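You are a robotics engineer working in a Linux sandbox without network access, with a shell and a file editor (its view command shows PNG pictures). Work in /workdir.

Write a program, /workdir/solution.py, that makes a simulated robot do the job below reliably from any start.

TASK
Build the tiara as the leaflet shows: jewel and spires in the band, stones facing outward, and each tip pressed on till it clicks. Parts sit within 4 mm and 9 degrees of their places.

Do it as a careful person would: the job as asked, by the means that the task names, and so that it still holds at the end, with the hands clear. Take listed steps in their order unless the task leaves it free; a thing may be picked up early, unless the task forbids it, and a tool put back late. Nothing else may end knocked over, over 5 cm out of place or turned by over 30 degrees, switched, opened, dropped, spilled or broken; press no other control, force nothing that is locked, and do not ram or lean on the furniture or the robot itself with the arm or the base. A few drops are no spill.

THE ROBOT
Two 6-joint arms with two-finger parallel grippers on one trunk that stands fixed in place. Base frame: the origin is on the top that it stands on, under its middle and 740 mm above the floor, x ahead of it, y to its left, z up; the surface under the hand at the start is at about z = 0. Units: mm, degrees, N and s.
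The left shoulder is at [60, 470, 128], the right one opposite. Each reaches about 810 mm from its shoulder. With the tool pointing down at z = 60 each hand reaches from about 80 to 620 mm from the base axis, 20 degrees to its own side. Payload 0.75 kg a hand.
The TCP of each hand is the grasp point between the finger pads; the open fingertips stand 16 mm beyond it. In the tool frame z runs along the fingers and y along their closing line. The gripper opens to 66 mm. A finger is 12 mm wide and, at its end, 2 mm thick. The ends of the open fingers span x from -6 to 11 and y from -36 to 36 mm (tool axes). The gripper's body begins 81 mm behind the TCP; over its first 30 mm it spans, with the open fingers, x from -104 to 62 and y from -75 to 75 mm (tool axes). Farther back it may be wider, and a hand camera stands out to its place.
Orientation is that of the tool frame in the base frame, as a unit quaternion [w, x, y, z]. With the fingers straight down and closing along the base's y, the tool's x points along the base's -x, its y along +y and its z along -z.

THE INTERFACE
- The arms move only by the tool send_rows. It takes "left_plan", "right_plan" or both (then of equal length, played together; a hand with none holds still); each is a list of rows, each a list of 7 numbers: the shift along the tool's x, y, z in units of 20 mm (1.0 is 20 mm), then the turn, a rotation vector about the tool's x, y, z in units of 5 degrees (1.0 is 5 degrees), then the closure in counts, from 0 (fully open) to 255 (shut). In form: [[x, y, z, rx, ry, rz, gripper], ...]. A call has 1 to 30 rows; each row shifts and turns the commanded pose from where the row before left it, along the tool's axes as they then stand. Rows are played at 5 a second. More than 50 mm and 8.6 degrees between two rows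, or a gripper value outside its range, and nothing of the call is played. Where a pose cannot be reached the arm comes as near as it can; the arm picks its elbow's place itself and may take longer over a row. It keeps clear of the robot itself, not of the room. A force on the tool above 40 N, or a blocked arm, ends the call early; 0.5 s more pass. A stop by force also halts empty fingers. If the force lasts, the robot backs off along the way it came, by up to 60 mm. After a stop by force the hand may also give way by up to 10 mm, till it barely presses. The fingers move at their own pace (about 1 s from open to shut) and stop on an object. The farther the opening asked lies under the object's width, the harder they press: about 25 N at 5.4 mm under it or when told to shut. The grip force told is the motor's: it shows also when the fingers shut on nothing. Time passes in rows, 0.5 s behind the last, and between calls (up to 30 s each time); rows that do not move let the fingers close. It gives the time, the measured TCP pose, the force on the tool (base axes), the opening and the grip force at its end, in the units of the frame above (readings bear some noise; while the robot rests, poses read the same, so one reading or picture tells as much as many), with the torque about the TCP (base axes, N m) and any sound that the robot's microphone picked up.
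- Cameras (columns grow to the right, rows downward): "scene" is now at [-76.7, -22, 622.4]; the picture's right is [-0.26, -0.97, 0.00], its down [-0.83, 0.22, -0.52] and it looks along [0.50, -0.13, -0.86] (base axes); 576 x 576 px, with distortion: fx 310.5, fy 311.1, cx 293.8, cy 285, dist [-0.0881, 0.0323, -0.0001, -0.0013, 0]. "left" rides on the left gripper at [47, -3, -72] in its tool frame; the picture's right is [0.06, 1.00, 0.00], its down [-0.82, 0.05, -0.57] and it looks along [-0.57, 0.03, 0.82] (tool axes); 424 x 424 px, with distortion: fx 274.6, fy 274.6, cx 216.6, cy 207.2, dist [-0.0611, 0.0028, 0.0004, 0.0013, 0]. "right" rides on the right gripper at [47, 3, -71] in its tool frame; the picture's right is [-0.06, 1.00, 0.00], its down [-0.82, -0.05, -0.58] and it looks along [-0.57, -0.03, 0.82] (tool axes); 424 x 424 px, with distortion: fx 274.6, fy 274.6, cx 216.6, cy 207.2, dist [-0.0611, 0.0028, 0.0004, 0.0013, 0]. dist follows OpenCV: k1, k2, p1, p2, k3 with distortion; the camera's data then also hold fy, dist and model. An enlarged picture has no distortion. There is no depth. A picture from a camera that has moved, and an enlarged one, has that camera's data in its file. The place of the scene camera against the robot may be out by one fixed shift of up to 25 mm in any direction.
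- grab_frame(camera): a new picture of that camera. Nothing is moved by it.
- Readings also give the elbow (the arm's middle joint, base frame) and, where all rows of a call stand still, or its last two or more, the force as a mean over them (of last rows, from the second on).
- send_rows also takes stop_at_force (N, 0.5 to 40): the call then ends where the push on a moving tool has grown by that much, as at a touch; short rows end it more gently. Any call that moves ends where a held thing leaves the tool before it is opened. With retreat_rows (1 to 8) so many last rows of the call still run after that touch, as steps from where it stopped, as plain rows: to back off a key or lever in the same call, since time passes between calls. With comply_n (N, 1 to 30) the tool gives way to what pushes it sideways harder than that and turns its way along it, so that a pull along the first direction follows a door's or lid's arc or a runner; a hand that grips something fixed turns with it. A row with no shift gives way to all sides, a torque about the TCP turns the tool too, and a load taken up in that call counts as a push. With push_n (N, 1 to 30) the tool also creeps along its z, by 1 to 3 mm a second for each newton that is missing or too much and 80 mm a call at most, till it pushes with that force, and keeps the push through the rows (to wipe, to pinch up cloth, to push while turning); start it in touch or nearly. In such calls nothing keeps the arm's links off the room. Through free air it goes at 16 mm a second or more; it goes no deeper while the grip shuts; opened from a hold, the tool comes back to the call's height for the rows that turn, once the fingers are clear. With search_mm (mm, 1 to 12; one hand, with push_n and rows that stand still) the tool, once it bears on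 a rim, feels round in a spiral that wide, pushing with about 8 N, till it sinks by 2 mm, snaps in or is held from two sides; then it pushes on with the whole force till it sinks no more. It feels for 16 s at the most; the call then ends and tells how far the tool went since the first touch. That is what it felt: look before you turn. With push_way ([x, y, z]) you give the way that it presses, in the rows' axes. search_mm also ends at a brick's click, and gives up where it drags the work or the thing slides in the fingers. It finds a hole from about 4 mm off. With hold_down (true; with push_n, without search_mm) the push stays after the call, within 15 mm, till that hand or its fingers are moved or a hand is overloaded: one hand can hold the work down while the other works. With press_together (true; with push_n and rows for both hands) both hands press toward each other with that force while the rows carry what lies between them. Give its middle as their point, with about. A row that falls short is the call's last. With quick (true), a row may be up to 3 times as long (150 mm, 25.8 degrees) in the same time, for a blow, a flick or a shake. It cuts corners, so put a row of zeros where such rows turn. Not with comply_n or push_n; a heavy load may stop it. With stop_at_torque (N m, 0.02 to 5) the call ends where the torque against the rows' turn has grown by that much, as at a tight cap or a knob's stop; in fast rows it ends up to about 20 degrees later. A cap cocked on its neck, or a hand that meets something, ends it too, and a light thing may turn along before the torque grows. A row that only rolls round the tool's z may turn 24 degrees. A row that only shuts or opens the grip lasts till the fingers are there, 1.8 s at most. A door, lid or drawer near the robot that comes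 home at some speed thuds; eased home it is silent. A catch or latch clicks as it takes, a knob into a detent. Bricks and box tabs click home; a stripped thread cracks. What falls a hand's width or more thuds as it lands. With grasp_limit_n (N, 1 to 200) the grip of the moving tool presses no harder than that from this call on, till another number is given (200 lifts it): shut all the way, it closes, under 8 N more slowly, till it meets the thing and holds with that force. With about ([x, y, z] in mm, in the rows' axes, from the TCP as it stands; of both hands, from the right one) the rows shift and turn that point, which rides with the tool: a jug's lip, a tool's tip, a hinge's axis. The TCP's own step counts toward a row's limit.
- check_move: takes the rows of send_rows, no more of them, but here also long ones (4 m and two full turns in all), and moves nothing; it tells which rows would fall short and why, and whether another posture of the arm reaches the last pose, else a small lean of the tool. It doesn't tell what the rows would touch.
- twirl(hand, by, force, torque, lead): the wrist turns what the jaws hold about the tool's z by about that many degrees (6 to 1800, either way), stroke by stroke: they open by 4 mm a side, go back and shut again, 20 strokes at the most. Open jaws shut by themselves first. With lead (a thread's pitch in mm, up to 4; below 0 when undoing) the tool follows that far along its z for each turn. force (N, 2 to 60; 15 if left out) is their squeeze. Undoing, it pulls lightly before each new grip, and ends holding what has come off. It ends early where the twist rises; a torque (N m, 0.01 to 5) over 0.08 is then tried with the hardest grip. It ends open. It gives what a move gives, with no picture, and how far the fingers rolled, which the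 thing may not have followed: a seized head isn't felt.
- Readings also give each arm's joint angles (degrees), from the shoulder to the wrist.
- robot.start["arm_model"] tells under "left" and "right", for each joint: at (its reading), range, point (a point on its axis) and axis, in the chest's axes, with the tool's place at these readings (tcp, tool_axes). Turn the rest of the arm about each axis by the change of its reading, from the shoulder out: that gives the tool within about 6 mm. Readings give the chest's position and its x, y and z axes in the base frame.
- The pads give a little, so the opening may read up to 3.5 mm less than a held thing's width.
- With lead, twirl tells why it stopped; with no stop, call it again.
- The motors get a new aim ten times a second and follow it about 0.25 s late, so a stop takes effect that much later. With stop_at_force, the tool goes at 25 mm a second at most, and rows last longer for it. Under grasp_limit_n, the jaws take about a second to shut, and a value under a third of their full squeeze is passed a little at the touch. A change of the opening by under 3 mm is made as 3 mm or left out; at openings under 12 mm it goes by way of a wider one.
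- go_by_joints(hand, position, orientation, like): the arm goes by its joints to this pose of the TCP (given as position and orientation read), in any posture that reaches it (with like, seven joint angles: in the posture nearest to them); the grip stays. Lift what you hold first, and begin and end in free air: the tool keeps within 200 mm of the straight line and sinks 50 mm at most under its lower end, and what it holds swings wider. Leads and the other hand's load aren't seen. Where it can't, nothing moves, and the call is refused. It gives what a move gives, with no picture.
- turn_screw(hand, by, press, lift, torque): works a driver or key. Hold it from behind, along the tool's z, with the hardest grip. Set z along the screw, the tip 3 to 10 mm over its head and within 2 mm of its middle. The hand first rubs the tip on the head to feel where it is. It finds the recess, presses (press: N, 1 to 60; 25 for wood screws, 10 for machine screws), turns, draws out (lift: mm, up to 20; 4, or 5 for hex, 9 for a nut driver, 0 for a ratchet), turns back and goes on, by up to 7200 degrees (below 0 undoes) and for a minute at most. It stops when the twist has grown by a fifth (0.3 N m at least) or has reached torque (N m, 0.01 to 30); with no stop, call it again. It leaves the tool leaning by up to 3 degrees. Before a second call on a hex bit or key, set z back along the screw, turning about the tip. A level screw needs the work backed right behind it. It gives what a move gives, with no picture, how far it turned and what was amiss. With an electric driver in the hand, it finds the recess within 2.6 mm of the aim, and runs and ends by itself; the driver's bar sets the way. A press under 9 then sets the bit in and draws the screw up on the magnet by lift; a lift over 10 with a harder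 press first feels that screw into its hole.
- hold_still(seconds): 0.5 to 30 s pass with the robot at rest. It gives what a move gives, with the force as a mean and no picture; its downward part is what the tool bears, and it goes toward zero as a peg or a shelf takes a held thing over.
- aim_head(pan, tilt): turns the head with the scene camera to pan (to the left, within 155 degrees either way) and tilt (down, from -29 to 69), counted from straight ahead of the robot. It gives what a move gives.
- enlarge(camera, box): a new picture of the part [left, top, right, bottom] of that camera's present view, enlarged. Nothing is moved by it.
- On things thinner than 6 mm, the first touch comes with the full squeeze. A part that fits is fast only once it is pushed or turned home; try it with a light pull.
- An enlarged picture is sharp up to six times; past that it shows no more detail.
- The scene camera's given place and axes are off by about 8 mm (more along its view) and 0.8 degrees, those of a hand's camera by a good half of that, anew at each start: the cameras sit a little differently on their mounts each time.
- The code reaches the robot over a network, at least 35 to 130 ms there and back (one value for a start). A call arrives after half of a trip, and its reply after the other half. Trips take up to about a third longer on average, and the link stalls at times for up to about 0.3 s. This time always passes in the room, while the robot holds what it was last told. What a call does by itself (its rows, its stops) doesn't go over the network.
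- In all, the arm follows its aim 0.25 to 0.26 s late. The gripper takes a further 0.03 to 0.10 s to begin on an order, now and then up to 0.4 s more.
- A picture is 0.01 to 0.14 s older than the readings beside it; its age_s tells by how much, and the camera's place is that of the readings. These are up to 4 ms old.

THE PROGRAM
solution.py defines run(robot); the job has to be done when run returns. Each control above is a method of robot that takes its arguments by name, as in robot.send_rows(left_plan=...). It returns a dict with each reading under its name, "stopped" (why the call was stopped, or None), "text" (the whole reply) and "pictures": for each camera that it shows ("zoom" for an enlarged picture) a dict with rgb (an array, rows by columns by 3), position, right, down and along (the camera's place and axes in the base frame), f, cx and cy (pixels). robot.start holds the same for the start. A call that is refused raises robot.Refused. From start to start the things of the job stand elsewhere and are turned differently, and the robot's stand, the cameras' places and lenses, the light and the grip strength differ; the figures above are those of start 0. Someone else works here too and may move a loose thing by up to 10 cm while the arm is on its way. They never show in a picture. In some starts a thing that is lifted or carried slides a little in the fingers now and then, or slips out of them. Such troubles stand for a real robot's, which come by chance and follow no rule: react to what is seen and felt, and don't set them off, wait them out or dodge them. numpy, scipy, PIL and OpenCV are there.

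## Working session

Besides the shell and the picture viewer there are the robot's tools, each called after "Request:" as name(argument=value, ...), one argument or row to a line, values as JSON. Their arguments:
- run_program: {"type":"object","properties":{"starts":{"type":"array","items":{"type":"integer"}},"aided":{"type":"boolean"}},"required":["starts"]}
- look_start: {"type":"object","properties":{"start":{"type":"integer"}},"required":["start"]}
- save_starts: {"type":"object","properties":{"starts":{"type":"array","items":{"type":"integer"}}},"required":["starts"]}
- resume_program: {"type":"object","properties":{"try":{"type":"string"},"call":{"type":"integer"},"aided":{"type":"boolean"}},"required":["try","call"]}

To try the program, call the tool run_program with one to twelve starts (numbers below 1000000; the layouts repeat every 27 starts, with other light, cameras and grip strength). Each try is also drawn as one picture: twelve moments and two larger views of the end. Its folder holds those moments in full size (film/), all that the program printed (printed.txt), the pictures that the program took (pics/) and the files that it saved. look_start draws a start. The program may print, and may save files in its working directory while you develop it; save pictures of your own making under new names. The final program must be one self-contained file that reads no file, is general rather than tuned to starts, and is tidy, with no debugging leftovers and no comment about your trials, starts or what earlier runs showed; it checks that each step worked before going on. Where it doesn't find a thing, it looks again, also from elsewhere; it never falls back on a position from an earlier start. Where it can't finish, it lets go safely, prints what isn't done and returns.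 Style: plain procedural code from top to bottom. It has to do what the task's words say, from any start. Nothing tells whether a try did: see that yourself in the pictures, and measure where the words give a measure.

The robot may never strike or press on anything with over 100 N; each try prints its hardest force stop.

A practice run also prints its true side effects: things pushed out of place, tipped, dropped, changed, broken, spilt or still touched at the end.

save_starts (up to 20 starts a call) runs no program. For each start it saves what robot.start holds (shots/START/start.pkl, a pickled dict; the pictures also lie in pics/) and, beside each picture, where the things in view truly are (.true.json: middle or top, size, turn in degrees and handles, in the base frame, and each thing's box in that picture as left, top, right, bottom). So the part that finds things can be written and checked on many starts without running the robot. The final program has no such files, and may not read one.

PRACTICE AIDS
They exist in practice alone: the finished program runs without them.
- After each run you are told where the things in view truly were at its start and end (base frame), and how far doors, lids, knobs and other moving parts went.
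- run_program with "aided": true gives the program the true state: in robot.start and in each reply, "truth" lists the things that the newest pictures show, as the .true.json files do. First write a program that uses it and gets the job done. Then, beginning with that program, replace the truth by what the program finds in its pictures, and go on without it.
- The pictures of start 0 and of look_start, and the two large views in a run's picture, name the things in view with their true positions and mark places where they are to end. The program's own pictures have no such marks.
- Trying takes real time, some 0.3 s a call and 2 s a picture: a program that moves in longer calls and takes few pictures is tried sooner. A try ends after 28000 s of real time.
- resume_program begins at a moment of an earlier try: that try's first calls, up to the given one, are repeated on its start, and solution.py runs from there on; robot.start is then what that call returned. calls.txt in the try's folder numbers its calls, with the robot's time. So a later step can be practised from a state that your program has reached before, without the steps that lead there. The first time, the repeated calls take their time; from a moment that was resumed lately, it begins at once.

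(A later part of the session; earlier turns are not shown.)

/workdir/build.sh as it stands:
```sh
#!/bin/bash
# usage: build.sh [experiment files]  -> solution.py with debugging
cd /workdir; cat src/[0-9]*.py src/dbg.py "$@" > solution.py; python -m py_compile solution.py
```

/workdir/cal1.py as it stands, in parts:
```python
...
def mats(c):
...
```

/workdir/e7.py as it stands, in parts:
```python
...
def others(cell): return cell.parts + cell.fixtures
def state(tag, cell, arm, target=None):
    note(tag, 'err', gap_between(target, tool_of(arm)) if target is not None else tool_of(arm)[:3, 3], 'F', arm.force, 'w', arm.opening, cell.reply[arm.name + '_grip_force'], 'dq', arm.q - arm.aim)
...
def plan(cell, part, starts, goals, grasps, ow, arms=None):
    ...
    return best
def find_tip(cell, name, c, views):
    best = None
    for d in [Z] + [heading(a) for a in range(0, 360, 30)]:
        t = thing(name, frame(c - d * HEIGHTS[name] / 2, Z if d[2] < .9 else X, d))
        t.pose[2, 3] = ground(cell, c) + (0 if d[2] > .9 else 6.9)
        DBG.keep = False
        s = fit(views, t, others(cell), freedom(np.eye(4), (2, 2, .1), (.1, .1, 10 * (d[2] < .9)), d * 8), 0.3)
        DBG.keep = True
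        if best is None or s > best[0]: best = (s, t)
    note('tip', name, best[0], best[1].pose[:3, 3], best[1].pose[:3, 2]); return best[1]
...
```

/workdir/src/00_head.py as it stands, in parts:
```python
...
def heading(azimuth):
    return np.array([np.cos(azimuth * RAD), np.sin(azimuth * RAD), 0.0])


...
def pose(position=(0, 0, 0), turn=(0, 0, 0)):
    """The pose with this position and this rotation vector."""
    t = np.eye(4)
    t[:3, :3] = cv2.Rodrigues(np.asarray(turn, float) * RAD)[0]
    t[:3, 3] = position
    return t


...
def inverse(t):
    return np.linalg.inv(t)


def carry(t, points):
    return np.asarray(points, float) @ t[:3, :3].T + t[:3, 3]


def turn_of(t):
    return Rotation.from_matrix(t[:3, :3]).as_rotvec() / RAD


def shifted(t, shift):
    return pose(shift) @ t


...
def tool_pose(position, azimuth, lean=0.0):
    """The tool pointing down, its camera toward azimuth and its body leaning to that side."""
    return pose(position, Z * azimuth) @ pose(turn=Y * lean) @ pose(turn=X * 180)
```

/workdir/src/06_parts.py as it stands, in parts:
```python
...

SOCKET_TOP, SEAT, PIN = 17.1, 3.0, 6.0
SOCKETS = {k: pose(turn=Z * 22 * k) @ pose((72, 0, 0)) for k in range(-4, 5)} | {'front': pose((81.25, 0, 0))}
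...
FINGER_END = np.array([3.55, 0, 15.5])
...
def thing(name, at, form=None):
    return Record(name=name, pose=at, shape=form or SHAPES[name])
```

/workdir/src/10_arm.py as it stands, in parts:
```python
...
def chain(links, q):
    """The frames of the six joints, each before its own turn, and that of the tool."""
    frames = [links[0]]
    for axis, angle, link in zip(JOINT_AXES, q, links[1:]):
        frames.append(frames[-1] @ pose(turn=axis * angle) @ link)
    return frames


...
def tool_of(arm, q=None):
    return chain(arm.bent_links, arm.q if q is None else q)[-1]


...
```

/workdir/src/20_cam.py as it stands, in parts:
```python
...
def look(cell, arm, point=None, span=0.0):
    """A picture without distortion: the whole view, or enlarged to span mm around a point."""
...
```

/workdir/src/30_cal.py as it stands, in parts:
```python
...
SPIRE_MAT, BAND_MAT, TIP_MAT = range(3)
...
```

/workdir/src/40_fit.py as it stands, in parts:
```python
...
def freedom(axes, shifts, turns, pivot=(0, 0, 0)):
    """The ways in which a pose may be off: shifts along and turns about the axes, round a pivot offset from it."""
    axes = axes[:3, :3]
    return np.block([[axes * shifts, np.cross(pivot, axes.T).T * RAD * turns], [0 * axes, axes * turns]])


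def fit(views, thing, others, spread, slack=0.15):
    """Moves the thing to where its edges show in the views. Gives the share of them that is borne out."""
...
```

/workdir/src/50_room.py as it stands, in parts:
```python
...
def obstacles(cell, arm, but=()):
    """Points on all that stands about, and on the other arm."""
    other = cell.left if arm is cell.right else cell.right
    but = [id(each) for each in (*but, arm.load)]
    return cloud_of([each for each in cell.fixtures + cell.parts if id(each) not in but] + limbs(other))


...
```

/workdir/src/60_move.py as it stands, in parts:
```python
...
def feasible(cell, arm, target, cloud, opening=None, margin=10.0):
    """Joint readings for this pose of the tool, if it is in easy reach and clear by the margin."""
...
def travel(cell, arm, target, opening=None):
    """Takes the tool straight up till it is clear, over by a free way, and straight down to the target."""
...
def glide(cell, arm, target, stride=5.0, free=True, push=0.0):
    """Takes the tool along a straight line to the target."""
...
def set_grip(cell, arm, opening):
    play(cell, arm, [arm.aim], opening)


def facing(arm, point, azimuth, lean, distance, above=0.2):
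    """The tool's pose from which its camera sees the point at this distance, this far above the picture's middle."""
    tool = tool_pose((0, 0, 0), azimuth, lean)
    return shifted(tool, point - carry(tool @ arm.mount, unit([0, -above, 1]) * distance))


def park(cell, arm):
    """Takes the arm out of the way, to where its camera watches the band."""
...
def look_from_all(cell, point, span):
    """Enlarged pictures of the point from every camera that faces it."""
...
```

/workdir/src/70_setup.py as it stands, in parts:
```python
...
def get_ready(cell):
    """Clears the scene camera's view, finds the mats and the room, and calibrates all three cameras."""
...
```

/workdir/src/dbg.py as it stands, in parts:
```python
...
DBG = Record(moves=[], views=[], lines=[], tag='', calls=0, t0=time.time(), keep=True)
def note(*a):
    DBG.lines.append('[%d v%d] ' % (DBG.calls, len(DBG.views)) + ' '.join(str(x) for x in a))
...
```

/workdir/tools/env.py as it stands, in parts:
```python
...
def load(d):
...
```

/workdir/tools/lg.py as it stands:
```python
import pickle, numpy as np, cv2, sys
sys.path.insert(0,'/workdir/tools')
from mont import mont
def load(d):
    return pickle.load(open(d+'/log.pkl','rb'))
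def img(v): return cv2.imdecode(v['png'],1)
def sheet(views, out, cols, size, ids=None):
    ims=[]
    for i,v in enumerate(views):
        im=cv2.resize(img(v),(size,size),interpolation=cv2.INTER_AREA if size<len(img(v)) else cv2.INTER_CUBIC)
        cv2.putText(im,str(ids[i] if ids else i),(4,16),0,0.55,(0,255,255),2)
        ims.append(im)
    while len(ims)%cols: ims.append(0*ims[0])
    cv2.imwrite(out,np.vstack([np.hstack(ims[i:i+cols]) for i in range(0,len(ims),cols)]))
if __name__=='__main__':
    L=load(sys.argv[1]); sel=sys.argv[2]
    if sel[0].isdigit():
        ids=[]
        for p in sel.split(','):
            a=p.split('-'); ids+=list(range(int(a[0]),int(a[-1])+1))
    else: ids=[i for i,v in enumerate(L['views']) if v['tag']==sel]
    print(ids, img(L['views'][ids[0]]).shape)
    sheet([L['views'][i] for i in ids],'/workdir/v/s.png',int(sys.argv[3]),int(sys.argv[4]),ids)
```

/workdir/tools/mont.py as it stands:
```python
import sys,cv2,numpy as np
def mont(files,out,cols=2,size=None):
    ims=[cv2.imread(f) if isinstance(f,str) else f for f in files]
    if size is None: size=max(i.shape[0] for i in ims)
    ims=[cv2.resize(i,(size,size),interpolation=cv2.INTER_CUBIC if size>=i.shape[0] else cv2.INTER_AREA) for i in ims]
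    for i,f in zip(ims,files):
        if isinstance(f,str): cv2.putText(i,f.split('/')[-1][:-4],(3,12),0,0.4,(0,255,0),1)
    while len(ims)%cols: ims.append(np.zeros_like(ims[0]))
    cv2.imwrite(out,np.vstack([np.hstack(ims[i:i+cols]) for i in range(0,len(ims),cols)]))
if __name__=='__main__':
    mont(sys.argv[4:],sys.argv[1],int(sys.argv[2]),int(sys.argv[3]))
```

```bash
cd /workdir; export OMP_NUM_THREADS=1; sed -n '196,212p' runs/014_start17/calls.txt | cut -c1-200; python - <<'E'
exec(open('tools/env.py').read())
cell,V,M=load('runs/014_start17')
for m in M:
    if 190<m['call']<218 or 280<m['call']<300 or m['call']==180: print(m['call'],m['arm'][0],'q',m['q'].round(1),'dq',m['q']-m['aim'],m['tool'][:3,3].round(0),m['extra'])
E
python tools/lg.py runs/014_start17 51,52,53,54,56,59,60,62,63,64,65,66,67,68,69,71,72,73,79,80 5 318
```

```text
196 262.0 s enlarge
197 262.1 s enlarge
198 262.2 s enlarge
199 264.7 s send_rows
200 271.4 s send_rows
201 275.2 s send_rows
202 275.3 s enlarge
203 275.3 s enlarge
204 275.4 s enlarge
205 276.5 s send_rows
206 278.6 s send_rows
207 279.6 s send_rows
208 280.6 s send_rows
209 281.5 s send_rows
210 283.9 s send_rows
211 283.9 s enlarge
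212 285.1 s send_rows
180 r q [ 39.    1.7 116.7  27.8  64.3 -98.2] dq [-0.12 -0.18 -0.38  0.33 -0.08 -0.17] [ 270. -191.  102.] {'stopped': None, 'heard': 'snap'}
193 r q [ 38.8  -1.3 112.2  26.6  72.  -93.9] dq [-0.07  1.41  0.8  -0.24 -0.   -0.14] [ 268. -193.  142.] {'stopped': None}
194 r q [ 38.8  -1.6 112.1  26.6  71.9 -93.9] dq [-0.06  1.17  0.79 -0.25 -0.11 -0.14] [ 268. -192.  143.] {'stopped': None}
195 r q [  -8.4  -15.   115.7   19.9   84.9 -100.6] dq [ 0.2   0.85  0.08 -0.3  -0.07  0.14] [ 330. -440.  191.] {'stopped': None}
199 r q [  -8.4  -15.   115.7   19.9   84.9 -100.6] dq [ 0.21  0.83  0.13 -0.31 -0.05  0.14] [ 329. -440.  190.] {'stopped': None}
200 r q [ 11.8 -17.7 138.6  -7.1  76.6  86.7] dq [-0.78  0.73 -0.25  0.24  0.07 -0.94] [ 232. -459.   87.] {'stopped': None}
201 r q [ 19.2 -16.4 148.1 -16.9  69.7 151.3] dq [-0.13 -0.28 -0.01  0.1  -0.09 -0.39] [ 206. -477.   52.] {'stopped': None}
205 r q [ 19.2 -15.8 148.1 -16.9  69.8 151.8] dq [-0.14  0.3  -0.02  0.08 -0.05  0.11] [ 205. -477.   50.] {'stopped': None}
206 r q [ 19.1 -12.9 149.  -17.3  66.2 152.9] dq [ 0.21 -0.4  -0.68  0.38  1.19 -0.35] [ 206. -477.   37.] {'stopped': None}
207 r q [ 19.1 -12.9 149.1 -17.3  66.2 152.9] dq [ 0.07 -0.51 -0.87  0.49  1.6  -0.03] [ 206. -477.   37.] {'stopped': None}
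208 r q [ 19.1 -12.8 149.1 -17.3  66.2 152.9] dq [ 0.12 -0.58 -1.04  0.56  1.88 -0.03] [ 206. -477.   37.] {'stopped': None}
209 r q [ 19.1 -12.8 149.1 -17.3  66.2 152.9] dq [ 0.08 -0.65 -1.16  0.63  1.88 -0.03] [ 206. -477.   37.] {'stopped': None}
210 r q [ 19.  -12.  149.3 -17.6  65.1 153.1] dq [-0.11 -2.38 -1.87  0.97  4.11 -1.38] [ 207. -478.   33.] {'stopped': None}
212 r q [ 19.1 -12.3 149.6 -17.8  65.  153.1] dq [-0.   -2.67 -1.62  0.76  3.97 -1.38] [ 206. -478.   33.] {'stopped': None}
214 r q [ 19.  -16.8 147.4 -16.8  71.6 151. ] dq [-0.   -1.29 -1.02  0.37  3.25 -0.35] [ 206. -478.   57.] {'stopped': None}
215 r q [ 70.    8.   99.3 -26.1  76.4 102.3] dq [-0.61 -0.17 -2.07  0.14  1.88 -1.4 ] [ 273. -134.  147.] {'stopped': None}
216 r q [ 69.9   8.7 101.1 -26.2  74.7 103.2] dq [-1.03 -0.21 -1.95  0.34  2.07 -1.71] [ 272. -137.  134.] {'stopped': None}
284 r q [ -8.  -14.9 113.8  20.2  86.4 -98.8] dq [ 0.1   0.58 -2.34 -0.33  2.06  1.71] [ 332. -438.  200.] {'stopped': None}
285 r q [-12.9 -27.4 111.7  26.1  68.9  42.1] dq [ 0.19  0.64 -3.1  -0.88  2.18  1.13] [ 378. -458.  295.] {'stopped': None}
286 r q [-16.4   1.6 131.1  46.6  33.5  99.8] dq [-0.28 -1.75 -0.89 -3.51  1.81  4.19] [ 432. -498.   54.] {'stopped': None}
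290 r q [-16.4   1.6 131.2  46.6  33.4  99.8] dq [-0.29 -1.75 -0.84 -3.5   1.68  4.19] [ 432. -498.   54.] {'stopped': None}
291 r q [-16.2   4.6 132.   51.5  31.1  94.8] dq [-0.27 -1.9  -1.06 -4.34  1.61  5.49] [ 433. -496.   36.] {'stopped': None}
292 r q [-16.2   4.6 132.1  51.6  31.   94.6] dq [ 0.11 -1.9  -0.98 -4.25  1.54  5.29] [ 433. -496.   36.] {'stopped': None}
293 r q [-16.2   4.6 132.1  51.6  30.9  94.5] dq [ 0.16 -1.9  -0.95 -4.25  1.42  5.19] [ 433. -497.   36.] {'stopped': None}
294 r q [-16.3   4.6 132.2  51.6  30.9  94.5] dq [ 0.13 -1.89 -0.89 -4.26  1.43  5.19] [ 433. -497.   35.] {'stopped': None}
295 r q [-16.4   6.6 132.5  55.   29.4  90.8] dq [-0.07 -1.93 -1.12 -4.79  1.3   5.97] [ 434. -499.   24.] {'stopped': None}
297 r q [-16.4   6.6 132.8  55.5  29.2  90.2] dq [-0.06 -1.92 -0.83 -4.29  1.11  5.37] [ 433. -498.   23.] {'stopped': None}
299 r q [-16.4   2.4 131.4  47.9  33.   98.8] dq [-0.26 -0.88 -0.23 -3.56  1.51  4.16] [ 432. -497.   50.] {'stopped': None}
[51, 52, 53, 54, 56, 59, 60, 62, 63, 64, 65, 66, 67, 68, 69, 71, 72, 73, 79, 80] (424, 424, 3)
```

View /workdir/v/s.png

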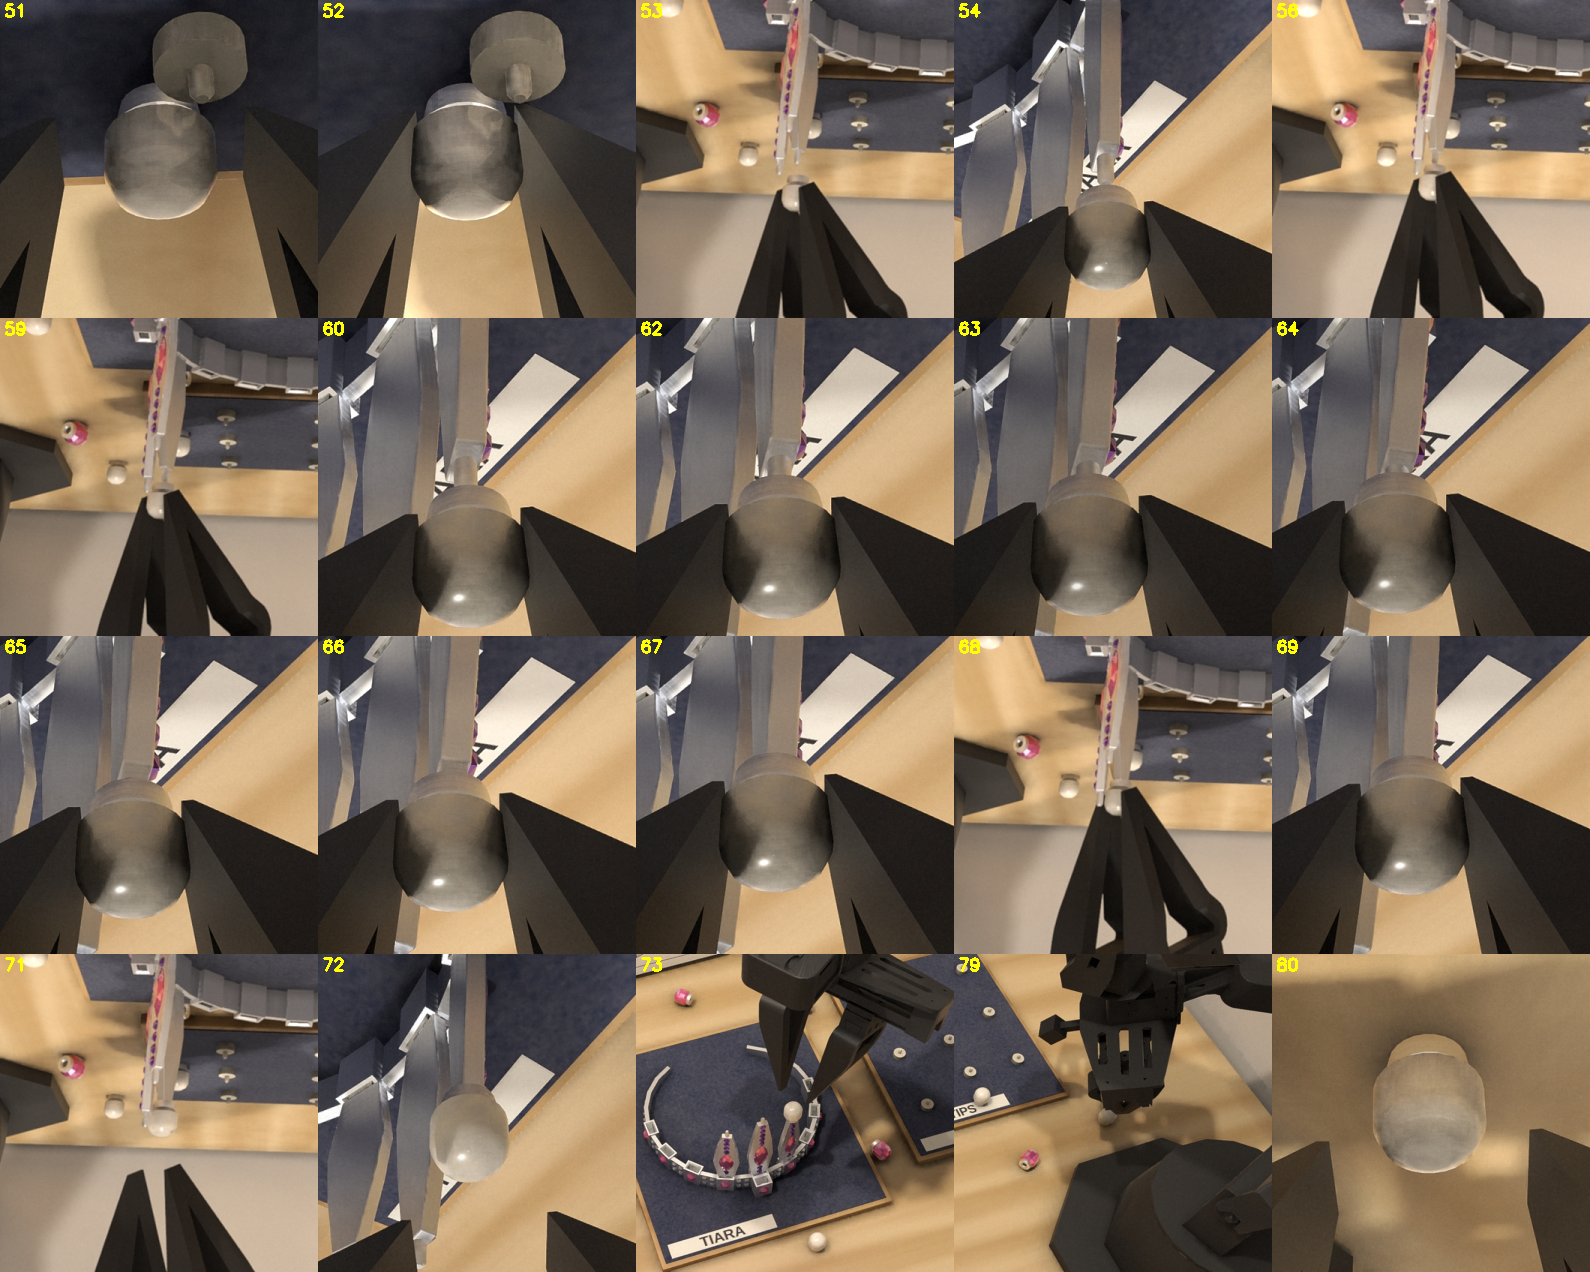

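```bash
cd /workdir
sed -i 's/SOCKET_TOP, SEAT, PIN = 17.1, 3.0, 6.0/SOCKET_TOP, SEAT, PIN = 17.1, 4.0, 6.0/' src/06_parts.py
python - <<'E'
s=open('/workdir/e7.py').read()
head=s[:s.index('def find_tip')]
open('/workdir/e9.py','w').write(head+'''
def ask(cell, arm, targets):
    rows, last = [], chain(arm.links, arm.aim)[-1]
    for t in targets:
        step = inverse(last) @ t; rows.append([*map(float, step[:3, 3] / 20), *map(float, turn_of(step) / 5), arm.grip]); last = t
    r = cell.robot.check_move(**{arm.name + '_plan': rows}); note('CHECK', {k: v for k, v in r.items() if k != 'pictures'})
def body(cell):
    truth = cell.robot.start['truth']; truth = truth['things'] if isinstance(truth, dict) else truth
    get_ready(cell); L, R = cell.arms
    if True:
        ask(cell, R, [chain(R.links, np.array(q, float))[-1] for q in ([10, -17, 138, -7, 76, 86], [19, -16, 148, -17, 70, 151], [19, -10, 150, -17, 63, 153], [19, -6, 151, -17, 60, 153])])
    DBG.tag = 'grid'
    for x in (170, 310, 450):
        for y in (-490, -320, -150, 20): look(cell, None, np.array([x, y, 5.]), 230)
    b = [t for t in truth if t['name'] == 'tiara band'][0]
    az = b['yaw'] - 90; c = np.array(b['centre']) - 12 * heading(az) + [4.5, 0, 0]; c[2] = 8.2 - b['tilt'] * 0.4
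    band = thing('band', pose(c, Z * az)); cell.parts.append(band); DBG.tag = 'band'
    views = look_from_all(cell, c, 230)
    for k in (1, .4): fit(views, band, others(cell), freedom(band.pose, (3 * k, 3 * k, .3 + b['tilt'] / 4), (.05 + b['tilt'] * k / 1.5, .05 + b['tilt'] * k / 1.5, 2 * k)), 0.3)
    DBG.tag = 'over'
    for p, azim in (((230, -480, 0), 180), ((400, -480, 0), 180), ((400, -280, 0), 180), ((210, -280, 0), 150), ((400, -90, 0), 200), ((200, -90, 0), 130)):
        T = facing(R, np.array(p, float), azim, -20, 270, 0.25)
        if feasible(cell, R, T, obstacles(cell, R), margin=14) is not None: travel(cell, R, T); look(cell, R, np.array(p, float), 280)
    for t in truth:
        if t['name'].endswith('tip'):
            p = np.array(t['centre']) + [4.5, 0, 0]; DBG.tag = 'tip %s %s %s' % (t['name'], t['centre'], (t['yaw'], t['tilt'])); n = 0
            for azim in (180, 270, 90, 0, 225, 135):
                T = tool_pose(p + Z * 45, azim, 10)
                q = feasible(cell, R, T, obstacles(cell, R), margin=16)
                if q is not None and q[2] < 143 and n < 2:
                    travel(cell, R, T); look(cell, R, p, 50); n += 1
    park(cell, R); DBG.tag = 'move'
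    mat = cell.mats[BAND_MAT][:3, 3]
    goals = [pose(mat + [-10, 5, 0.2], Z * a) for a in (230, 215, 200)]
    grasps = [(SOCKETS[k] @ tool_pose(Z * 5, 90 * s, lean) @ pose(-FINGER_END), -abs(lean) / 30) for k in (-4, -3, -2, -1, 1, 2, 3, 4) for s in (1, -1) for lean in (0, 20, -20)]
    s, arm, G, i, j = plan(cell, band, [band.pose], goals, grasps, (22, 22)); note('plan', s, arm.name, j)
    T = band.pose @ G; travel(cell, arm, shifted(T, Z * 30), 26)
    fit(look_from_all(cell, carry(T, FINGER_END), 90), band, others(cell), freedom(band.pose, (.5, .5, .2), (.2, .2, .4)), 0.3)
    T = band.pose @ G; glide(cell, arm, shifted(T, Z * 16)); glide(cell, arm, T, free=False); state('at', cell, arm, T); set_grip(cell, arm, 0); state('shut', cell, arm, T)
    arm.load, arm.hold = band, inverse(tool_of(arm)) @ band.pose
    glide(cell, arm, shifted(T, Z * 30), free=False)
    travel(cell, arm, shifted(goals[j], Z * 30) @ inverse(arm.hold)); band.pose = tool_of(arm) @ arm.hold
    fit(look_from_all(cell, band.pose[:3, 3], 230), band, others(cell), freedom(band.pose, (1, 1, 1), (2, 2, 2), tool_of(arm)[:3, 3] - band.pose[:3, 3]), 0.3)
    T = goals[j] @ inverse(arm.hold); glide(cell, arm, T, free=False); state('down', cell, arm, T); set_grip(cell, arm, 22); arm.load = None; band.pose = goals[j]
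    park(cell, arm)
    fit(look_from_all(cell, band.pose[:3, 3], 230), band, others(cell), freedom(band.pose, (2, 2, .2), (.1, .1, 2)), 0.3)
''')
E
./build.sh e9.py
```

```text
(no output)
```

Request:
run_program(
  starts=[0,2,3,8,10,13],
  aided=true,
)

```text
start 0: the program ran to its end; ended at 159 s after 109 calls; force stops 0; side effects: none; picture: runs/015_start0/film.png
truly, at the start (base frame, mm): tiara band middle [391.0, -130.0, 17.0], turned -169.0 degrees; front jewel middle [256.0, 131.0, 29.0], turned -92.0 degrees; shortest spire middle [256.0, 37.0, 33.0], turned -92.0 degrees; short spire middle [324.0, 35.0, 38.0], turned -92.0 degrees; medium spire middle [328.0, 129.0, 42.0], turned -92.0 degrees; tall spire middle [396.0, 127.0, 47.0], turned -92.0 degrees; tallest spire middle [263.0, 178.0, 53.0], turned -92.0 degrees; tall spire middle [397.0, 174.0, 47.0], turned -92.0 degrees; medium spire middle [326.0, 82.0, 42.0], turned -92.0 degrees; short spire middle [258.0, 84.0, 38.0], turned -92.0 degrees; shortest spire middle [329.0, 176.0, 33.0], turned -92.0 degrees; crystal tip middle [352.0, -433.0, 7.0], turned 142.0 degrees; pearl tip middle [292.0, -349.0, 16.0], turned -56.0 degrees; crystal tip middle [350.0, -342.0, 15.0], turned -50.0 degrees; pearl tip middle [359.0, -396.0, 16.0], turned -62.0 degrees; crystal tip middle [195.0, -177.0, 15.0], turned -123.0 degrees
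truly, at the end (base frame, mm): tiara band middle [277.0, -115.0, 17.0], turned -40.0 degrees; front jewel middle [256.0, 131.0, 29.0], turned -92.0 degrees; shortest spire middle [256.0, 37.0, 33.0], turned -92.0 degrees; short spire middle [324.0, 35.0, 38.0], turned -92.0 degrees; medium spire middle [328.0, 129.0, 42.0], turned -92.0 degrees; tall spire middle [396.0, 127.0, 47.0], turned -92.0 degrees; tallest spire middle [263.0, 178.0, 53.0], turned -92.0 degrees; tall spire middle [397.0, 174.0, 47.0], turned -92.0 degrees; medium spire middle [326.0, 82.0, 42.0], turned -92.0 degrees; short spire middle [258.0, 84.0, 38.0], turned -92.0 degrees; shortest spire middle [329.0, 176.0, 33.0], turned -92.0 degrees; crystal tip middle [352.0, -433.0, 7.0], turned 142.0 degrees; pearl tip middle [292.0, -349.0, 16.0], turned -56.0 degrees; crystal tip middle [350.0, -342.0, 15.0], turned -50.0 degrees; pearl tip middle [359.0, -396.0, 16.0], turned -62.0 degrees; crystal tip middle [195.0, -177.0, 15.0], turned 145.0 degrees

start 2: the program ran to its end; ended at 147 s after 95 calls; force stops 0; side effects: none; picture: runs/015_start2/film.png
truly, at the start (base frame, mm): tiara band middle [179.0, -107.0, 18.0], turned -102.0 degrees; front jewel middle [167.0, 140.0, 29.0], turned -95.0 degrees; shortest spire middle [163.0, 46.0, 33.0], turned -95.0 degrees; short spire middle [230.0, 40.0, 38.0], turned -95.0 degrees; medium spire middle [238.0, 134.0, 42.0], turned -95.0 degrees; tall spire middle [306.0, 128.0, 47.0], turned -95.0 degrees; tallest spire middle [176.0, 187.0, 53.0], turned -95.0 degrees; tall spire middle [310.0, 175.0, 47.0], turned -95.0 degrees; medium spire middle [234.0, 87.0, 42.0], turned -95.0 degrees; short spire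 middle [167.0, 93.0, 38.0], turned -95.0 degrees; shortest spire middle [242.0, 181.0, 33.0], turned -95.0 degrees; crystal tip middle [232.0, -308.0, 15.0], turned 70.0 degrees; pearl tip middle [215.0, -427.0, 8.0], turned 85.0 degrees; crystal tip middle [141.0, -320.0, 7.0], turned -105.0 degrees; pearl tip middle [415.0, -356.0, 7.0], turned 67.0 degrees; crystal tip middle [263.0, -421.0, 7.0], turned -99.0 degrees
truly, at the end (base frame, mm): tiara band middle [259.0, -113.0, 17.0], turned -56.0 degrees; front jewel middle [167.0, 140.0, 29.0], turned -95.0 degrees; shortest spire middle [163.0, 46.0, 33.0], turned -95.0 degrees; short spire middle [230.0, 40.0, 38.0], turned -95.0 degrees; medium spire middle [238.0, 134.0, 42.0], turned -95.0 degrees; tall spire middle [306.0, 128.0, 47.0], turned -95.0 degrees; tallest spire middle [176.0, 187.0, 53.0], turned -95.0 degrees; tall spire middle [310.0, 175.0, 47.0], turned -95.0 degrees; medium spire middle [234.0, 87.0, 42.0], turned -95.0 degrees; short spire middle [167.0, 93.0, 38.0], turned -95.0 degrees; shortest spire middle [242.0, 181.0, 33.0], turned -95.0 degrees; crystal tip middle [232.0, -308.0, 15.0], turned 70.0 degrees; pearl tip middle [215.0, -427.0, 8.0], turned 85.0 degrees; crystal tip middle [141.0, -320.0, 7.0], turned -105.0 degrees; pearl tip middle [415.0, -356.0, 7.0], turned 67.0 degrees; crystal tip middle [263.0, -421.0, 7.0], turned -99.0 degrees

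start 3: the program ran to its end; ended at 176 s after 112 calls; force stops 0; side effects: none; picture: runs/015_start3/film.png
truly, at the start (base frame, mm): tiara band middle [350.0, -187.0, 17.0], turned -174.0 degrees; front jewel middle [278.0, 79.0, 29.0], turned -86.0 degrees; shortest spire middle [288.0, -14.0, 33.0], turned -86.0 degrees; short spire middle [356.0, -9.0, 38.0], turned -86.0 degrees; medium spire middle [349.0, 85.0, 42.0], turned -86.0 degrees; tall spire middle [417.0, 89.0, 47.0], turned -86.0 degrees; tallest spire middle [279.0, 127.0, 53.0], turned -86.0 degrees; tall spire middle [413.0, 136.0, 47.0], turned -86.0 degrees; medium spire middle [352.0, 38.0, 42.0], turned -86.0 degrees; short spire middle [284.0, 33.0, 38.0], turned -86.0 degrees; shortest spire middle [345.0, 131.0, 33.0], turned -86.0 degrees; crystal tip middle [150.0, -213.0, 7.0], turned 36.0 degrees; pearl tip middle [237.0, -206.0, 16.0], turned -32.0 degrees; crystal tip middle [266.0, -338.0, 15.0], turned 103.0 degrees; pearl tip middle [247.0, -504.0, 8.0], turned -150.0 degrees; crystal tip middle [176.0, -322.0, 7.0], turned -94.0 degrees
truly, at the end (base frame, mm): tiara band middle [315.0, -166.0, 17.0], turned -54.0 degrees; front jewel middle [278.0, 79.0, 29.0], turned -86.0 degrees; shortest spire middle [288.0, -14.0, 33.0], turned -86.0 degrees; short spire middle [356.0, -9.0, 38.0], turned -86.0 degrees; medium spire middle [349.0, 85.0, 42.0], turned -86.0 degrees; tall spire middle [417.0, 89.0, 47.0], turned -86.0 degrees; tallest spire middle [279.0, 127.0, 53.0], turned -86.0 degrees; tall spire middle [413.0, 136.0, 47.0], turned -86.0 degrees; medium spire middle [352.0, 38.0, 42.0], turned -86.0 degrees; short spire middle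 [284.0, 33.0, 38.0], turned -86.0 degrees; shortest spire middle [345.0, 131.0, 33.0], turned -86.0 degrees; crystal tip middle [150.0, -213.0, 7.0], turned 36.0 degrees; pearl tip middle [237.0, -206.0, 16.0], turned -32.0 degrees; crystal tip middle [266.0, -338.0, 15.0], turned 103.0 degrees; pearl tip middle [247.0, -504.0, 8.0], turned -150.0 degrees; crystal tip middle [176.0, -322.0, 7.0], turned -94.0 degrees

start 8: the program crashed; ended at 55 s after 32 calls; force stops 0; side effects: none; picture: runs/015_start8/film.png
truly, at the start (base frame, mm): tiara band middle [175.0, -79.0, 17.0], turned 90.0 degrees; front jewel middle [220.0, 140.0, 29.0], turned -92.0 degrees; shortest spire middle [219.0, 46.0, 33.0], turned -92.0 degrees; short spire middle [287.0, 43.0, 38.0], turned -92.0 degrees; medium spire middle [291.0, 137.0, 42.0], turned -92.0 degrees; tall spire middle [359.0, 134.0, 47.0], turned -92.0 degrees; tallest spire middle [227.0, 186.0, 53.0], turned -92.0 degrees; tall spire middle [361.0, 181.0, 47.0], turned -92.0 degrees; medium spire middle [289.0, 90.0, 42.0], turned -92.0 degrees; short spire middle [221.0, 92.0, 38.0], turned -92.0 degrees; shortest spire middle [293.0, 184.0, 33.0], turned -92.0 degrees; crystal tip middle [278.0, -342.0, 15.0], turned -66.0 degrees; pearl tip middle [393.0, -314.0, 8.0], turned -19.0 degrees; crystal tip middle [255.0, -444.0, 7.0], turned 41.0 degrees; pearl tip middle [407.0, -231.0, 8.0], turned -104.0 degrees; crystal tip middle [355.0, -393.0, 15.0], turned 29.0 degrees
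truly, at the end (base frame, mm): tiara band middle [175.0, -79.0, 17.0], turned 90.0 degrees; front jewel middle [220.0, 140.0, 29.0], turned -92.0 degrees; shortest spire middle [219.0, 46.0, 33.0], turned -92.0 degrees; short spire middle [287.0, 43.0, 38.0], turned -92.0 degrees; medium spire middle [291.0, 137.0, 42.0], turned -92.0 degrees; tall spire middle [359.0, 134.0, 47.0], turned -92.0 degrees; tallest spire middle [227.0, 186.0, 53.0], turned -92.0 degrees; tall spire middle [361.0, 181.0, 47.0], turned -92.0 degrees; medium spire middle [289.0, 90.0, 42.0], turned -92.0 degrees; short spire middle [221.0, 92.0, 38.0], turned -92.0 degrees; shortest spire middle [293.0, 184.0, 33.0], turned -92.0 degrees; crystal tip middle [278.0, -342.0, 15.0], turned -66.0 degrees; pearl tip middle [393.0, -314.0, 8.0], turned -19.0 degrees; crystal tip middle [255.0, -444.0, 7.0], turned 41.0 degrees; pearl tip middle [407.0, -231.0, 8.0], turned -104.0 degrees; crystal tip middle [355.0, -393.0, 15.0], turned 29.0 degrees
Traceback (most recent call last):
  File "solution.py", line 1082, in run
    try: body(cell)
         ~~~~^^^^^^
  File "solution.py", line 1117, in body
    get_ready(cell); L, R = cell.arms
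    ~~~~~~~~~^^^^^^
  File "solution.py", line 1042, in get_ready
    survey(cell, arm)
    ~~~~~~^^^^^^^^^^^
  File "solution.py", line 1024, in survey
    raise Trouble('the %s arm could not be calibrated' % arm.name)
<run_path>.Trouble: the right arm could not be calibrated

start 10: the program crashed; ended at 54 s after 32 calls; force stops 0; side effects: none; picture: runs/015_start10/film.png
truly, at the start (base frame, mm): tiara band middle [250.0, -120.0, 17.0], turned 166.0 degrees; front jewel middle [153.0, 131.0, 29.0], turned -92.0 degrees; shortest spire middle [153.0, 37.0, 33.0], turned -92.0 degrees; short spire middle [221.0, 34.0, 38.0], turned -92.0 degrees; medium spire middle [225.0, 128.0, 42.0], turned -92.0 degrees; tall spire middle [293.0, 125.0, 47.0], turned -92.0 degrees; tallest spire middle [160.0, 178.0, 53.0], turned -92.0 degrees; tall spire middle [294.0, 172.0, 47.0], turned -92.0 degrees; medium spire middle [223.0, 81.0, 42.0], turned -92.0 degrees; short spire middle [155.0, 84.0, 38.0], turned -92.0 degrees; shortest spire middle [227.0, 175.0, 33.0], turned -92.0 degrees; crystal tip middle [162.0, -352.0, 15.0], turned 36.0 degrees; pearl tip middle [137.0, -317.0, 8.0], turned 140.0 degrees; crystal tip middle [393.0, -123.0, 7.0], turned -75.0 degrees; pearl tip middle [381.0, -435.0, 8.0], turned 135.0 degrees; crystal tip middle [347.0, -379.0, 15.0], turned 35.0 degrees
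truly, at the end (base frame, mm): tiara band middle [250.0, -120.0, 17.0], turned 166.0 degrees; front jewel middle [153.0, 131.0, 29.0], turned -92.0 degrees; shortest spire middle [153.0, 37.0, 33.0], turned -92.0 degrees; short spire middle [221.0, 34.0, 38.0], turned -92.0 degrees; medium spire middle [225.0, 128.0, 42.0], turned -92.0 degrees; tall spire middle [293.0, 125.0, 47.0], turned -92.0 degrees; tallest spire middle [160.0, 178.0, 53.0], turned -92.0 degrees; tall spire middle [294.0, 172.0, 47.0], turned -92.0 degrees; medium spire middle [223.0, 81.0, 42.0], turned -92.0 degrees; short spire middle [155.0, 84.0, 38.0], turned -92.0 degrees; shortest spire middle [227.0, 175.0, 33.0], turned -92.0 degrees; crystal tip middle [162.0, -352.0, 15.0], turned 36.0 degrees; pearl tip middle [137.0, -317.0, 8.0], turned 140.0 degrees; crystal tip middle [393.0, -123.0, 7.0], turned -75.0 degrees; pearl tip middle [381.0, -435.0, 8.0], turned 135.0 degrees; crystal tip middle [347.0, -379.0, 15.0], turned 35.0 degrees
Traceback (most recent call last):
  File "solution.py", line 1082, in run
    try: body(cell)
         ~~~~^^^^^^
  File "solution.py", line 1117, in body
    get_ready(cell); L, R = cell.arms
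    ~~~~~~~~~^^^^^^
  File "solution.py", line 1042, in get_ready
    survey(cell, arm)
    ~~~~~~^^^^^^^^^^^
  File "solution.py", line 1024, in survey
    raise Trouble('the %s arm could not be calibrated' % arm.name)
<run_path>.Trouble: the right arm could not be calibrated

start 13: the program ran to its end; ended at 164 s after 110 calls; force stops 0; side effects: none; picture: runs/015_start13/film.png
truly, at the start (base frame, mm): tiara band middle [396.0, -187.0, 17.0], turned -6.0 degrees; front jewel middle [279.0, 74.0, 29.0], turned -89.0 degrees; shortest spire middle [284.0, -20.0, 33.0], turned -89.0 degrees; short spire middle [352.0, -19.0, 38.0], turned -89.0 degrees; medium spire middle [350.0, 75.0, 42.0], turned -89.0 degrees; tall spire middle [418.0, 77.0, 47.0], turned -89.0 degrees; tallest spire middle [283.0, 121.0, 53.0], turned -89.0 degrees; tall spire middle [417.0, 124.0, 47.0], turned -89.0 degrees; medium spire middle [351.0, 28.0, 42.0], turned -89.0 degrees; short spire middle [283.0, 27.0, 38.0], turned -89.0 degrees; shortest spire middle [349.0, 122.0, 33.0], turned -89.0 degrees; crystal tip middle [328.0, -503.0, 9.0], turned -75.0 degrees; pearl tip middle [361.0, -490.0, 8.0], turned -25.0 degrees; crystal tip middle [219.0, -476.0, 7.0], turned 6.0 degrees; pearl tip middle [367.0, -441.0, 16.0], turned 128.0 degrees; crystal tip middle [261.0, -152.0, 15.0], turned 40.0 degrees
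truly, at the end (base frame, mm): tiara band middle [300.0, -164.0, 17.0], turned -69.0 degrees; front jewel middle [279.0, 74.0, 29.0], turned -89.0 degrees; shortest spire middle [284.0, -20.0, 33.0], turned -89.0 degrees; short spire middle [352.0, -19.0, 38.0], turned -89.0 degrees; medium spire middle [350.0, 75.0, 42.0], turned -89.0 degrees; tall spire middle [418.0, 77.0, 47.0], turned -89.0 degrees; tallest spire middle [283.0, 121.0, 53.0], turned -89.0 degrees; tall spire middle [417.0, 124.0, 47.0], turned -89.0 degrees; medium spire middle [351.0, 28.0, 42.0], turned -89.0 degrees; short spire middle [283.0, 27.0, 38.0], turned -89.0 degrees; shortest spire middle [349.0, 122.0, 33.0], turned -89.0 degrees; crystal tip middle [328.0, -503.0, 9.0], turned -75.0 degrees; pearl tip middle [361.0, -490.0, 8.0], turned -25.0 degrees; crystal tip middle [219.0, -476.0, 7.0], turned 6.0 degrees; pearl tip middle [367.0, -441.0, 16.0], turned 128.0 degrees; crystal tip middle [261.0, -153.0, 15.0], turned -49.0 degrees
```

```bash
cd /workdir; for s in 8 10; do echo == $s; cat runs/015_start$s/notes.txt | sed 's/  */ /g' | cut -c1-150 | grep -v "cal left"; done; grep -h CHECK runs/015_start0/notes.txt | cut -c1-900; for s in 0 2 3 13; do echo == $s; cat runs/015_start$s/notes.txt | sed 's/  */ /g' | cut -c1-170 | grep -v " cal .*True\|CHECK" | tail -12; done; python -c "
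import pickle; s=pickle.load(open('shots/0/start.pkl','rb')); print(s['arm_model']['right']['range'])"
```

```text
== 8
[5 v1] cal None 215 319 rms 0.14 surprise 2.1 True
[6 v2] cal None 588 631 rms 0.09 surprise 20.1 True
[7 v3] cal None 902 935 rms 0.08 surprise 9.1 True
[8 v4] cal None 675 731 rms 0.07 surprise 6.3 True
[9 v5] room leaflet x 451 slope -0.03 y -286..130 wall -561 -0.00
[20 v11] fit 0 fingers views [9, 10] n [169, 193] score 0.69 moved [ 0.51 -0.55 -0.31 -0.03 -0.19 -0.04] slack 0.01
[28 v15] cal right 313 325 rms 0.18 surprise 8.0 True
[30 v16] cal right 296 321 rms 0.12 surprise 3.8 True
[32 v17] cal right 662 736 rms 0.14 surprise 3.5 True
real 33 s
== 10
[5 v1] cal None 198 317 rms 0.14 surprise 2.9 True
[6 v2] cal None 763 780 rms 0.06 surprise 17.2 True
[7 v3] cal None 996 1002 rms 0.05 surprise 10.4 True
[8 v4] cal None 744 798 rms 0.07 surprise 7.3 True
[9 v5] room leaflet x 468 slope 0.05 y -168..198 wall -568 -0.00
[22 v12] fit 0 fingers views [10, 11] n [180, 173] score 0.58 moved [ 0.22 -0.86 -0.42 -0.14 -0.24 -0.4 ] slack 0.01
[28 v15] cal right 371 424 rms 0.19 surprise 5.4 True
[30 v16] cal right 286 315 rms 0.16 surprise 8.2 True
[32 v17] cal right 666 755 rms 0.12 surprise 4.6 True
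real 30 s
[40 v22] CHECK {'stopped': None, 'text': "right hand would fall short: row 2, 3, 4 (row 2: the arm would meet the robot's body; short by 18.0 mm and 19.0 degrees; no clear posture reaches the last pose from here)", 'right hand would fall short': "row 2, 3, 4 (row 2: the arm would meet the robot's body; short by 18.0 mm and 19.0 degrees; no clear posture reaches the last pose from here)", 'truth': [{'name': 'tiara band', 'centre': [391.0, -130.0, 17.0], 'size': [154.0, 150.0, 17.0], 'yaw': -169.0, 'tilt': 0, 'foot_top_z': [8.0, 25.0]}, {'name': 'front jewel', 'centre': [256.0, 131.0, 29.0], 'size': [25.0, 9.0, 38.0], 'yaw': -92.0, 'tilt': 2, 'foot_top_z': [10.0, 49.0]}, {'name': 'shortest spire', 'centre': [256.0, 37.0, 33.0], 'size': [21.0, 4.0, 46.0], 'yaw': -92.0, 'tilt': 0, 'foot_top_z': [10.0, 57.0]}, {'name': 'short spire', 'centre': [324.0, 35.0, 38.0], 'size': [21.0, 4.0, 56.0], '
== 0
[39 v21] fit 1 fingers views [19, 20] n [168, 190] score 0.74 moved [ 0.1 1.15 -0.06 -0.06 -0.18 -0.27] slack 0.01
[40 v22] room leaflet x 528 slope 0.01 y -330..86 wall -583 0.00
[55 v37] fit 2 band views [34, 35, 36] n [518, 572, 567] score 0.47 moved [-7.67 0.33 0.21 0.02 0.06 -0.12] slack 0.42
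[55 v37] fit 3 band views [34, 35, 36] n [518, 572, 566] score 0.47 moved [-0.07 0.02 0.07 0.01 0.05 -0.01] slack 0.38
[85 v52] plan 4.945283293241211 right 0
[91 v55] fit 4 band views [52, 53, 54] n [578, 403, 396] score 0.56 moved [-0.01 0.34 -0.1 0.08 0.05 0.04] slack 0.38
[93 v55] at err [ 0.91 0.53 0.81 0.05 -0.03 0.11] F [0.3 2.5 3.1] w 25.9 0.2 dq [ 0.42 0.4 -0.04 -0.04 0.1 0.25]
[94 v55] shut err [ 0.59 0.45 -0.12 0.16 0.09 0.15] F [0.3 1.8 4.5] w 8.9 25.3 dq [ 0.37 0.45 0.09 0.16 -0.08 0.05]
[99 v58] fit 5 band views [55, 56, 57] n [527, 433, 514] score 0.50 moved [-0.07 1.71 -0.7 -0.48 -0.26 -0.09] slack 0.28
[100 v58] down err [ 0.69 -0.04 1.12 0.02 -0.07 -0.03] F [0.5 0.4 3.8] w 8.9 24.9 dq [-0.13 0.29 0.1 -0.25 0.37 0.16]
[108 v62] fit 6 band views [59, 60, 61] n [556, 545, 585] score 0.46 moved [0.86 1.52 0.08 0.01 0.07 0.09] slack 0.20
real 96 s
== 2
[37 v20] fit 1 fingers views [18, 19] n [184, 170] score 0.63 moved [ 0.44 0.1 -0.1 -0.15 -0.06 -0.1 ] slack 0.01
[38 v21] room leaflet x 440 slope 0.01 y -390..30 wall -583 0.01
[53 v36] fit 2 band views [33, 34, 35] n [539, 516, 598] score 0.40 moved [-6.8 0.44 4.48 -1.01 -6.34 -0.45] slack 0.32
[53 v36] fit 3 band views [33, 34, 35] n [543, 516, 598] score 0.48 moved [-0.03 0.19 1.22 0.85 -0.93 0.16] slack 0.26
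[72 v44] plan 5.3791838237911 right 1
[77 v47] fit 4 band views [44, 45, 46] n [446, 481, 263] score 0.51 moved [ 0.49 0.06 0.17 0.09 -0.05 -0.02] slack 0.40
[79 v47] at err [-0.42 0.8 0.71 0.25 0.01 -0.33] F [0.6 1. 3.7] w 25.9 0.0 dq [0.39 0.24 0.12 0.29 0.26 0.03]
[80 v47] shut err [ 0.02 0.69 -0.09 0.18 -0.02 -0.34] F [-1.6 1.2 4.8] w 9.0 24.8 dq [0.35 0.34 0.12 0.24 0.22 0.03]
[85 v50] fit 5 band views [47, 48, 49] n [431, 318, 311] score 0.51 moved [-0.92 -0.53 -0.39 0.06 0.44 -0.43] slack 0.36
[86 v50] down err [ 0.76 0.76 0.46 0.23 -0.08 -0.1 ] F [0.6 1. 4.6] w 9.0 24.9 dq [-0.21 0.37 0.05 0.15 0.25 0.09]
[94 v54] fit 6 band views [51, 52, 53] n [552, 550, 581] score 0.47 moved [-0.29 -0.48 0.12 -0.04 0.06 -0.62] slack 0.37
real 91 s
== 3
[39 v21] fit 1 fingers views [19, 20] n [172, 167] score 0.67 moved [ 0.29 -0.83 -0.33 -0.01 -0.06 0.19] slack 0.01
[46 v25] room leaflet x 499 slope 0.02 y -418..0 wall -633 -0.00
[61 v40] fit 2 band views [37, 38, 39] n [523, 574, 580] score 0.45 moved [-11. -0.55 0.24 0.01 0.03 0.16] slack 0.45
[61 v40] fit 3 band views [37, 38, 39] n [523, 573, 580] score 0.45 moved [-0.08 0.02 0.09 0.01 0.03 -0.01] slack 0.40
[89 v53] plan 5.191240761248022 right 1
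[95 v56] fit 4 band views [53, 54, 55] n [532, 404, 574] score 0.53 moved [-0. -0.07 -0.09 0.13 0.04 -0.05] slack 0.55
[97 v56] at err [ 1.03 -0.23 0.34 -0.09 -0.07 0.17] F [1.8 1.6 4.7] w 26.0 0.1 dq [-0.12 0.24 -0.13 -0.05 0.38 0.28]
[98 v56] shut err [ 0.63 -0.36 -0.9 -0.12 -0.16 0.26] F [2.3 2.2 5.1] w 8.7 30.8 dq [-0.06 0.26 0.1 -0.14 0.08 0.28]
[102 v58] fit 5 band views [56, 57] n [292, 419] score 0.52 moved [-0.44 -0.95 -0.58 0.48 0.14 0.23] slack 0.36
[103 v58] down err [ 0.42 -0.22 1.17 -0.22 0.23 0.23] F [1. 1.4 2.9] w 8.7 30.9 dq [-0.23 0.35 -0.34 0.17 0.89 -0.73]
[111 v62] fit 6 band views [59, 60, 61] n [546, 550, 582] score 0.46 moved [ 0.48 -1.05 0.18 0.01 0.05 0.38] slack 0.50
real 100 s
== 13
[37 v20] fit 1 fingers views [18, 19] n [188, 177] score 0.65 moved [-0.48 -0.1 -1. 0.13 0.04 0.11] slack 0.01
[44 v24] room leaflet x 516 slope -0.01 y -382..30 wall -632 -0.02
[59 v39] fit 2 band views [36, 37, 38] n [553, 530, 583] score 0.45 moved [-4.85 -7.74 -0.03 -0.02 0.04 -0.86] slack 0.46
[59 v39] fit 3 band views [36, 37, 38] n [553, 530, 583] score 0.45 moved [-0.03 -0.06 -0.01 -0.02 0.03 -0.01] slack 0.44
[87 v53] plan 5.042452498705416 right 2
[92 v56] fit 4 band views [53, 54, 55] n [473, 409, 111] score 0.50 moved [-0.01 -0.21 0.05 0.02 -0. -0.19] slack 0.33
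[94 v56] at err [-0.04 -0.55 0.02 -0.02 -0.09 0.07] F [1.1 0.1 4.3] w 25.9 0.0 dq [-0.17 0.24 0.3 -0.28 -0.15 -0.17]
[95 v56] shut err [-0.23 -0.56 -0.14 -0.03 -0.07 0.08] F [0.3 0. 3.4] w 8.6 33.0 dq [-0.15 0.25 0.32 -0.27 -0.15 -0.17]
[100 v59] fit 5 band views [56, 57, 58] n [361, 455, 459] score 0.50 moved [-0.95 0.51 -0.17 0.32 -0.13 0.08] slack 0.23
[101 v59] down err [ 1.48 0.4 0.62 -0.02 -0.01 -0.14] F [1.6 0.7 3.4] w 8.6 32.9 dq [-0.46 0.54 -0.16 -0.15 0.33 -0.01]
[109 v63] fit 6 band views [60, 61, 62] n [553, 564, 576] score 0.45 moved [ 0.28 0.73 0.13 0.03 0.04 -0.02] slack 0.34
real 97 s
[[-175.0, 175.0], [-104.0, 70.0], [0.0, 0.0], [2.0, 178.0], [-175.0, 175.0], [-105.0, 126.0], [-175.0, 175.0]]
```

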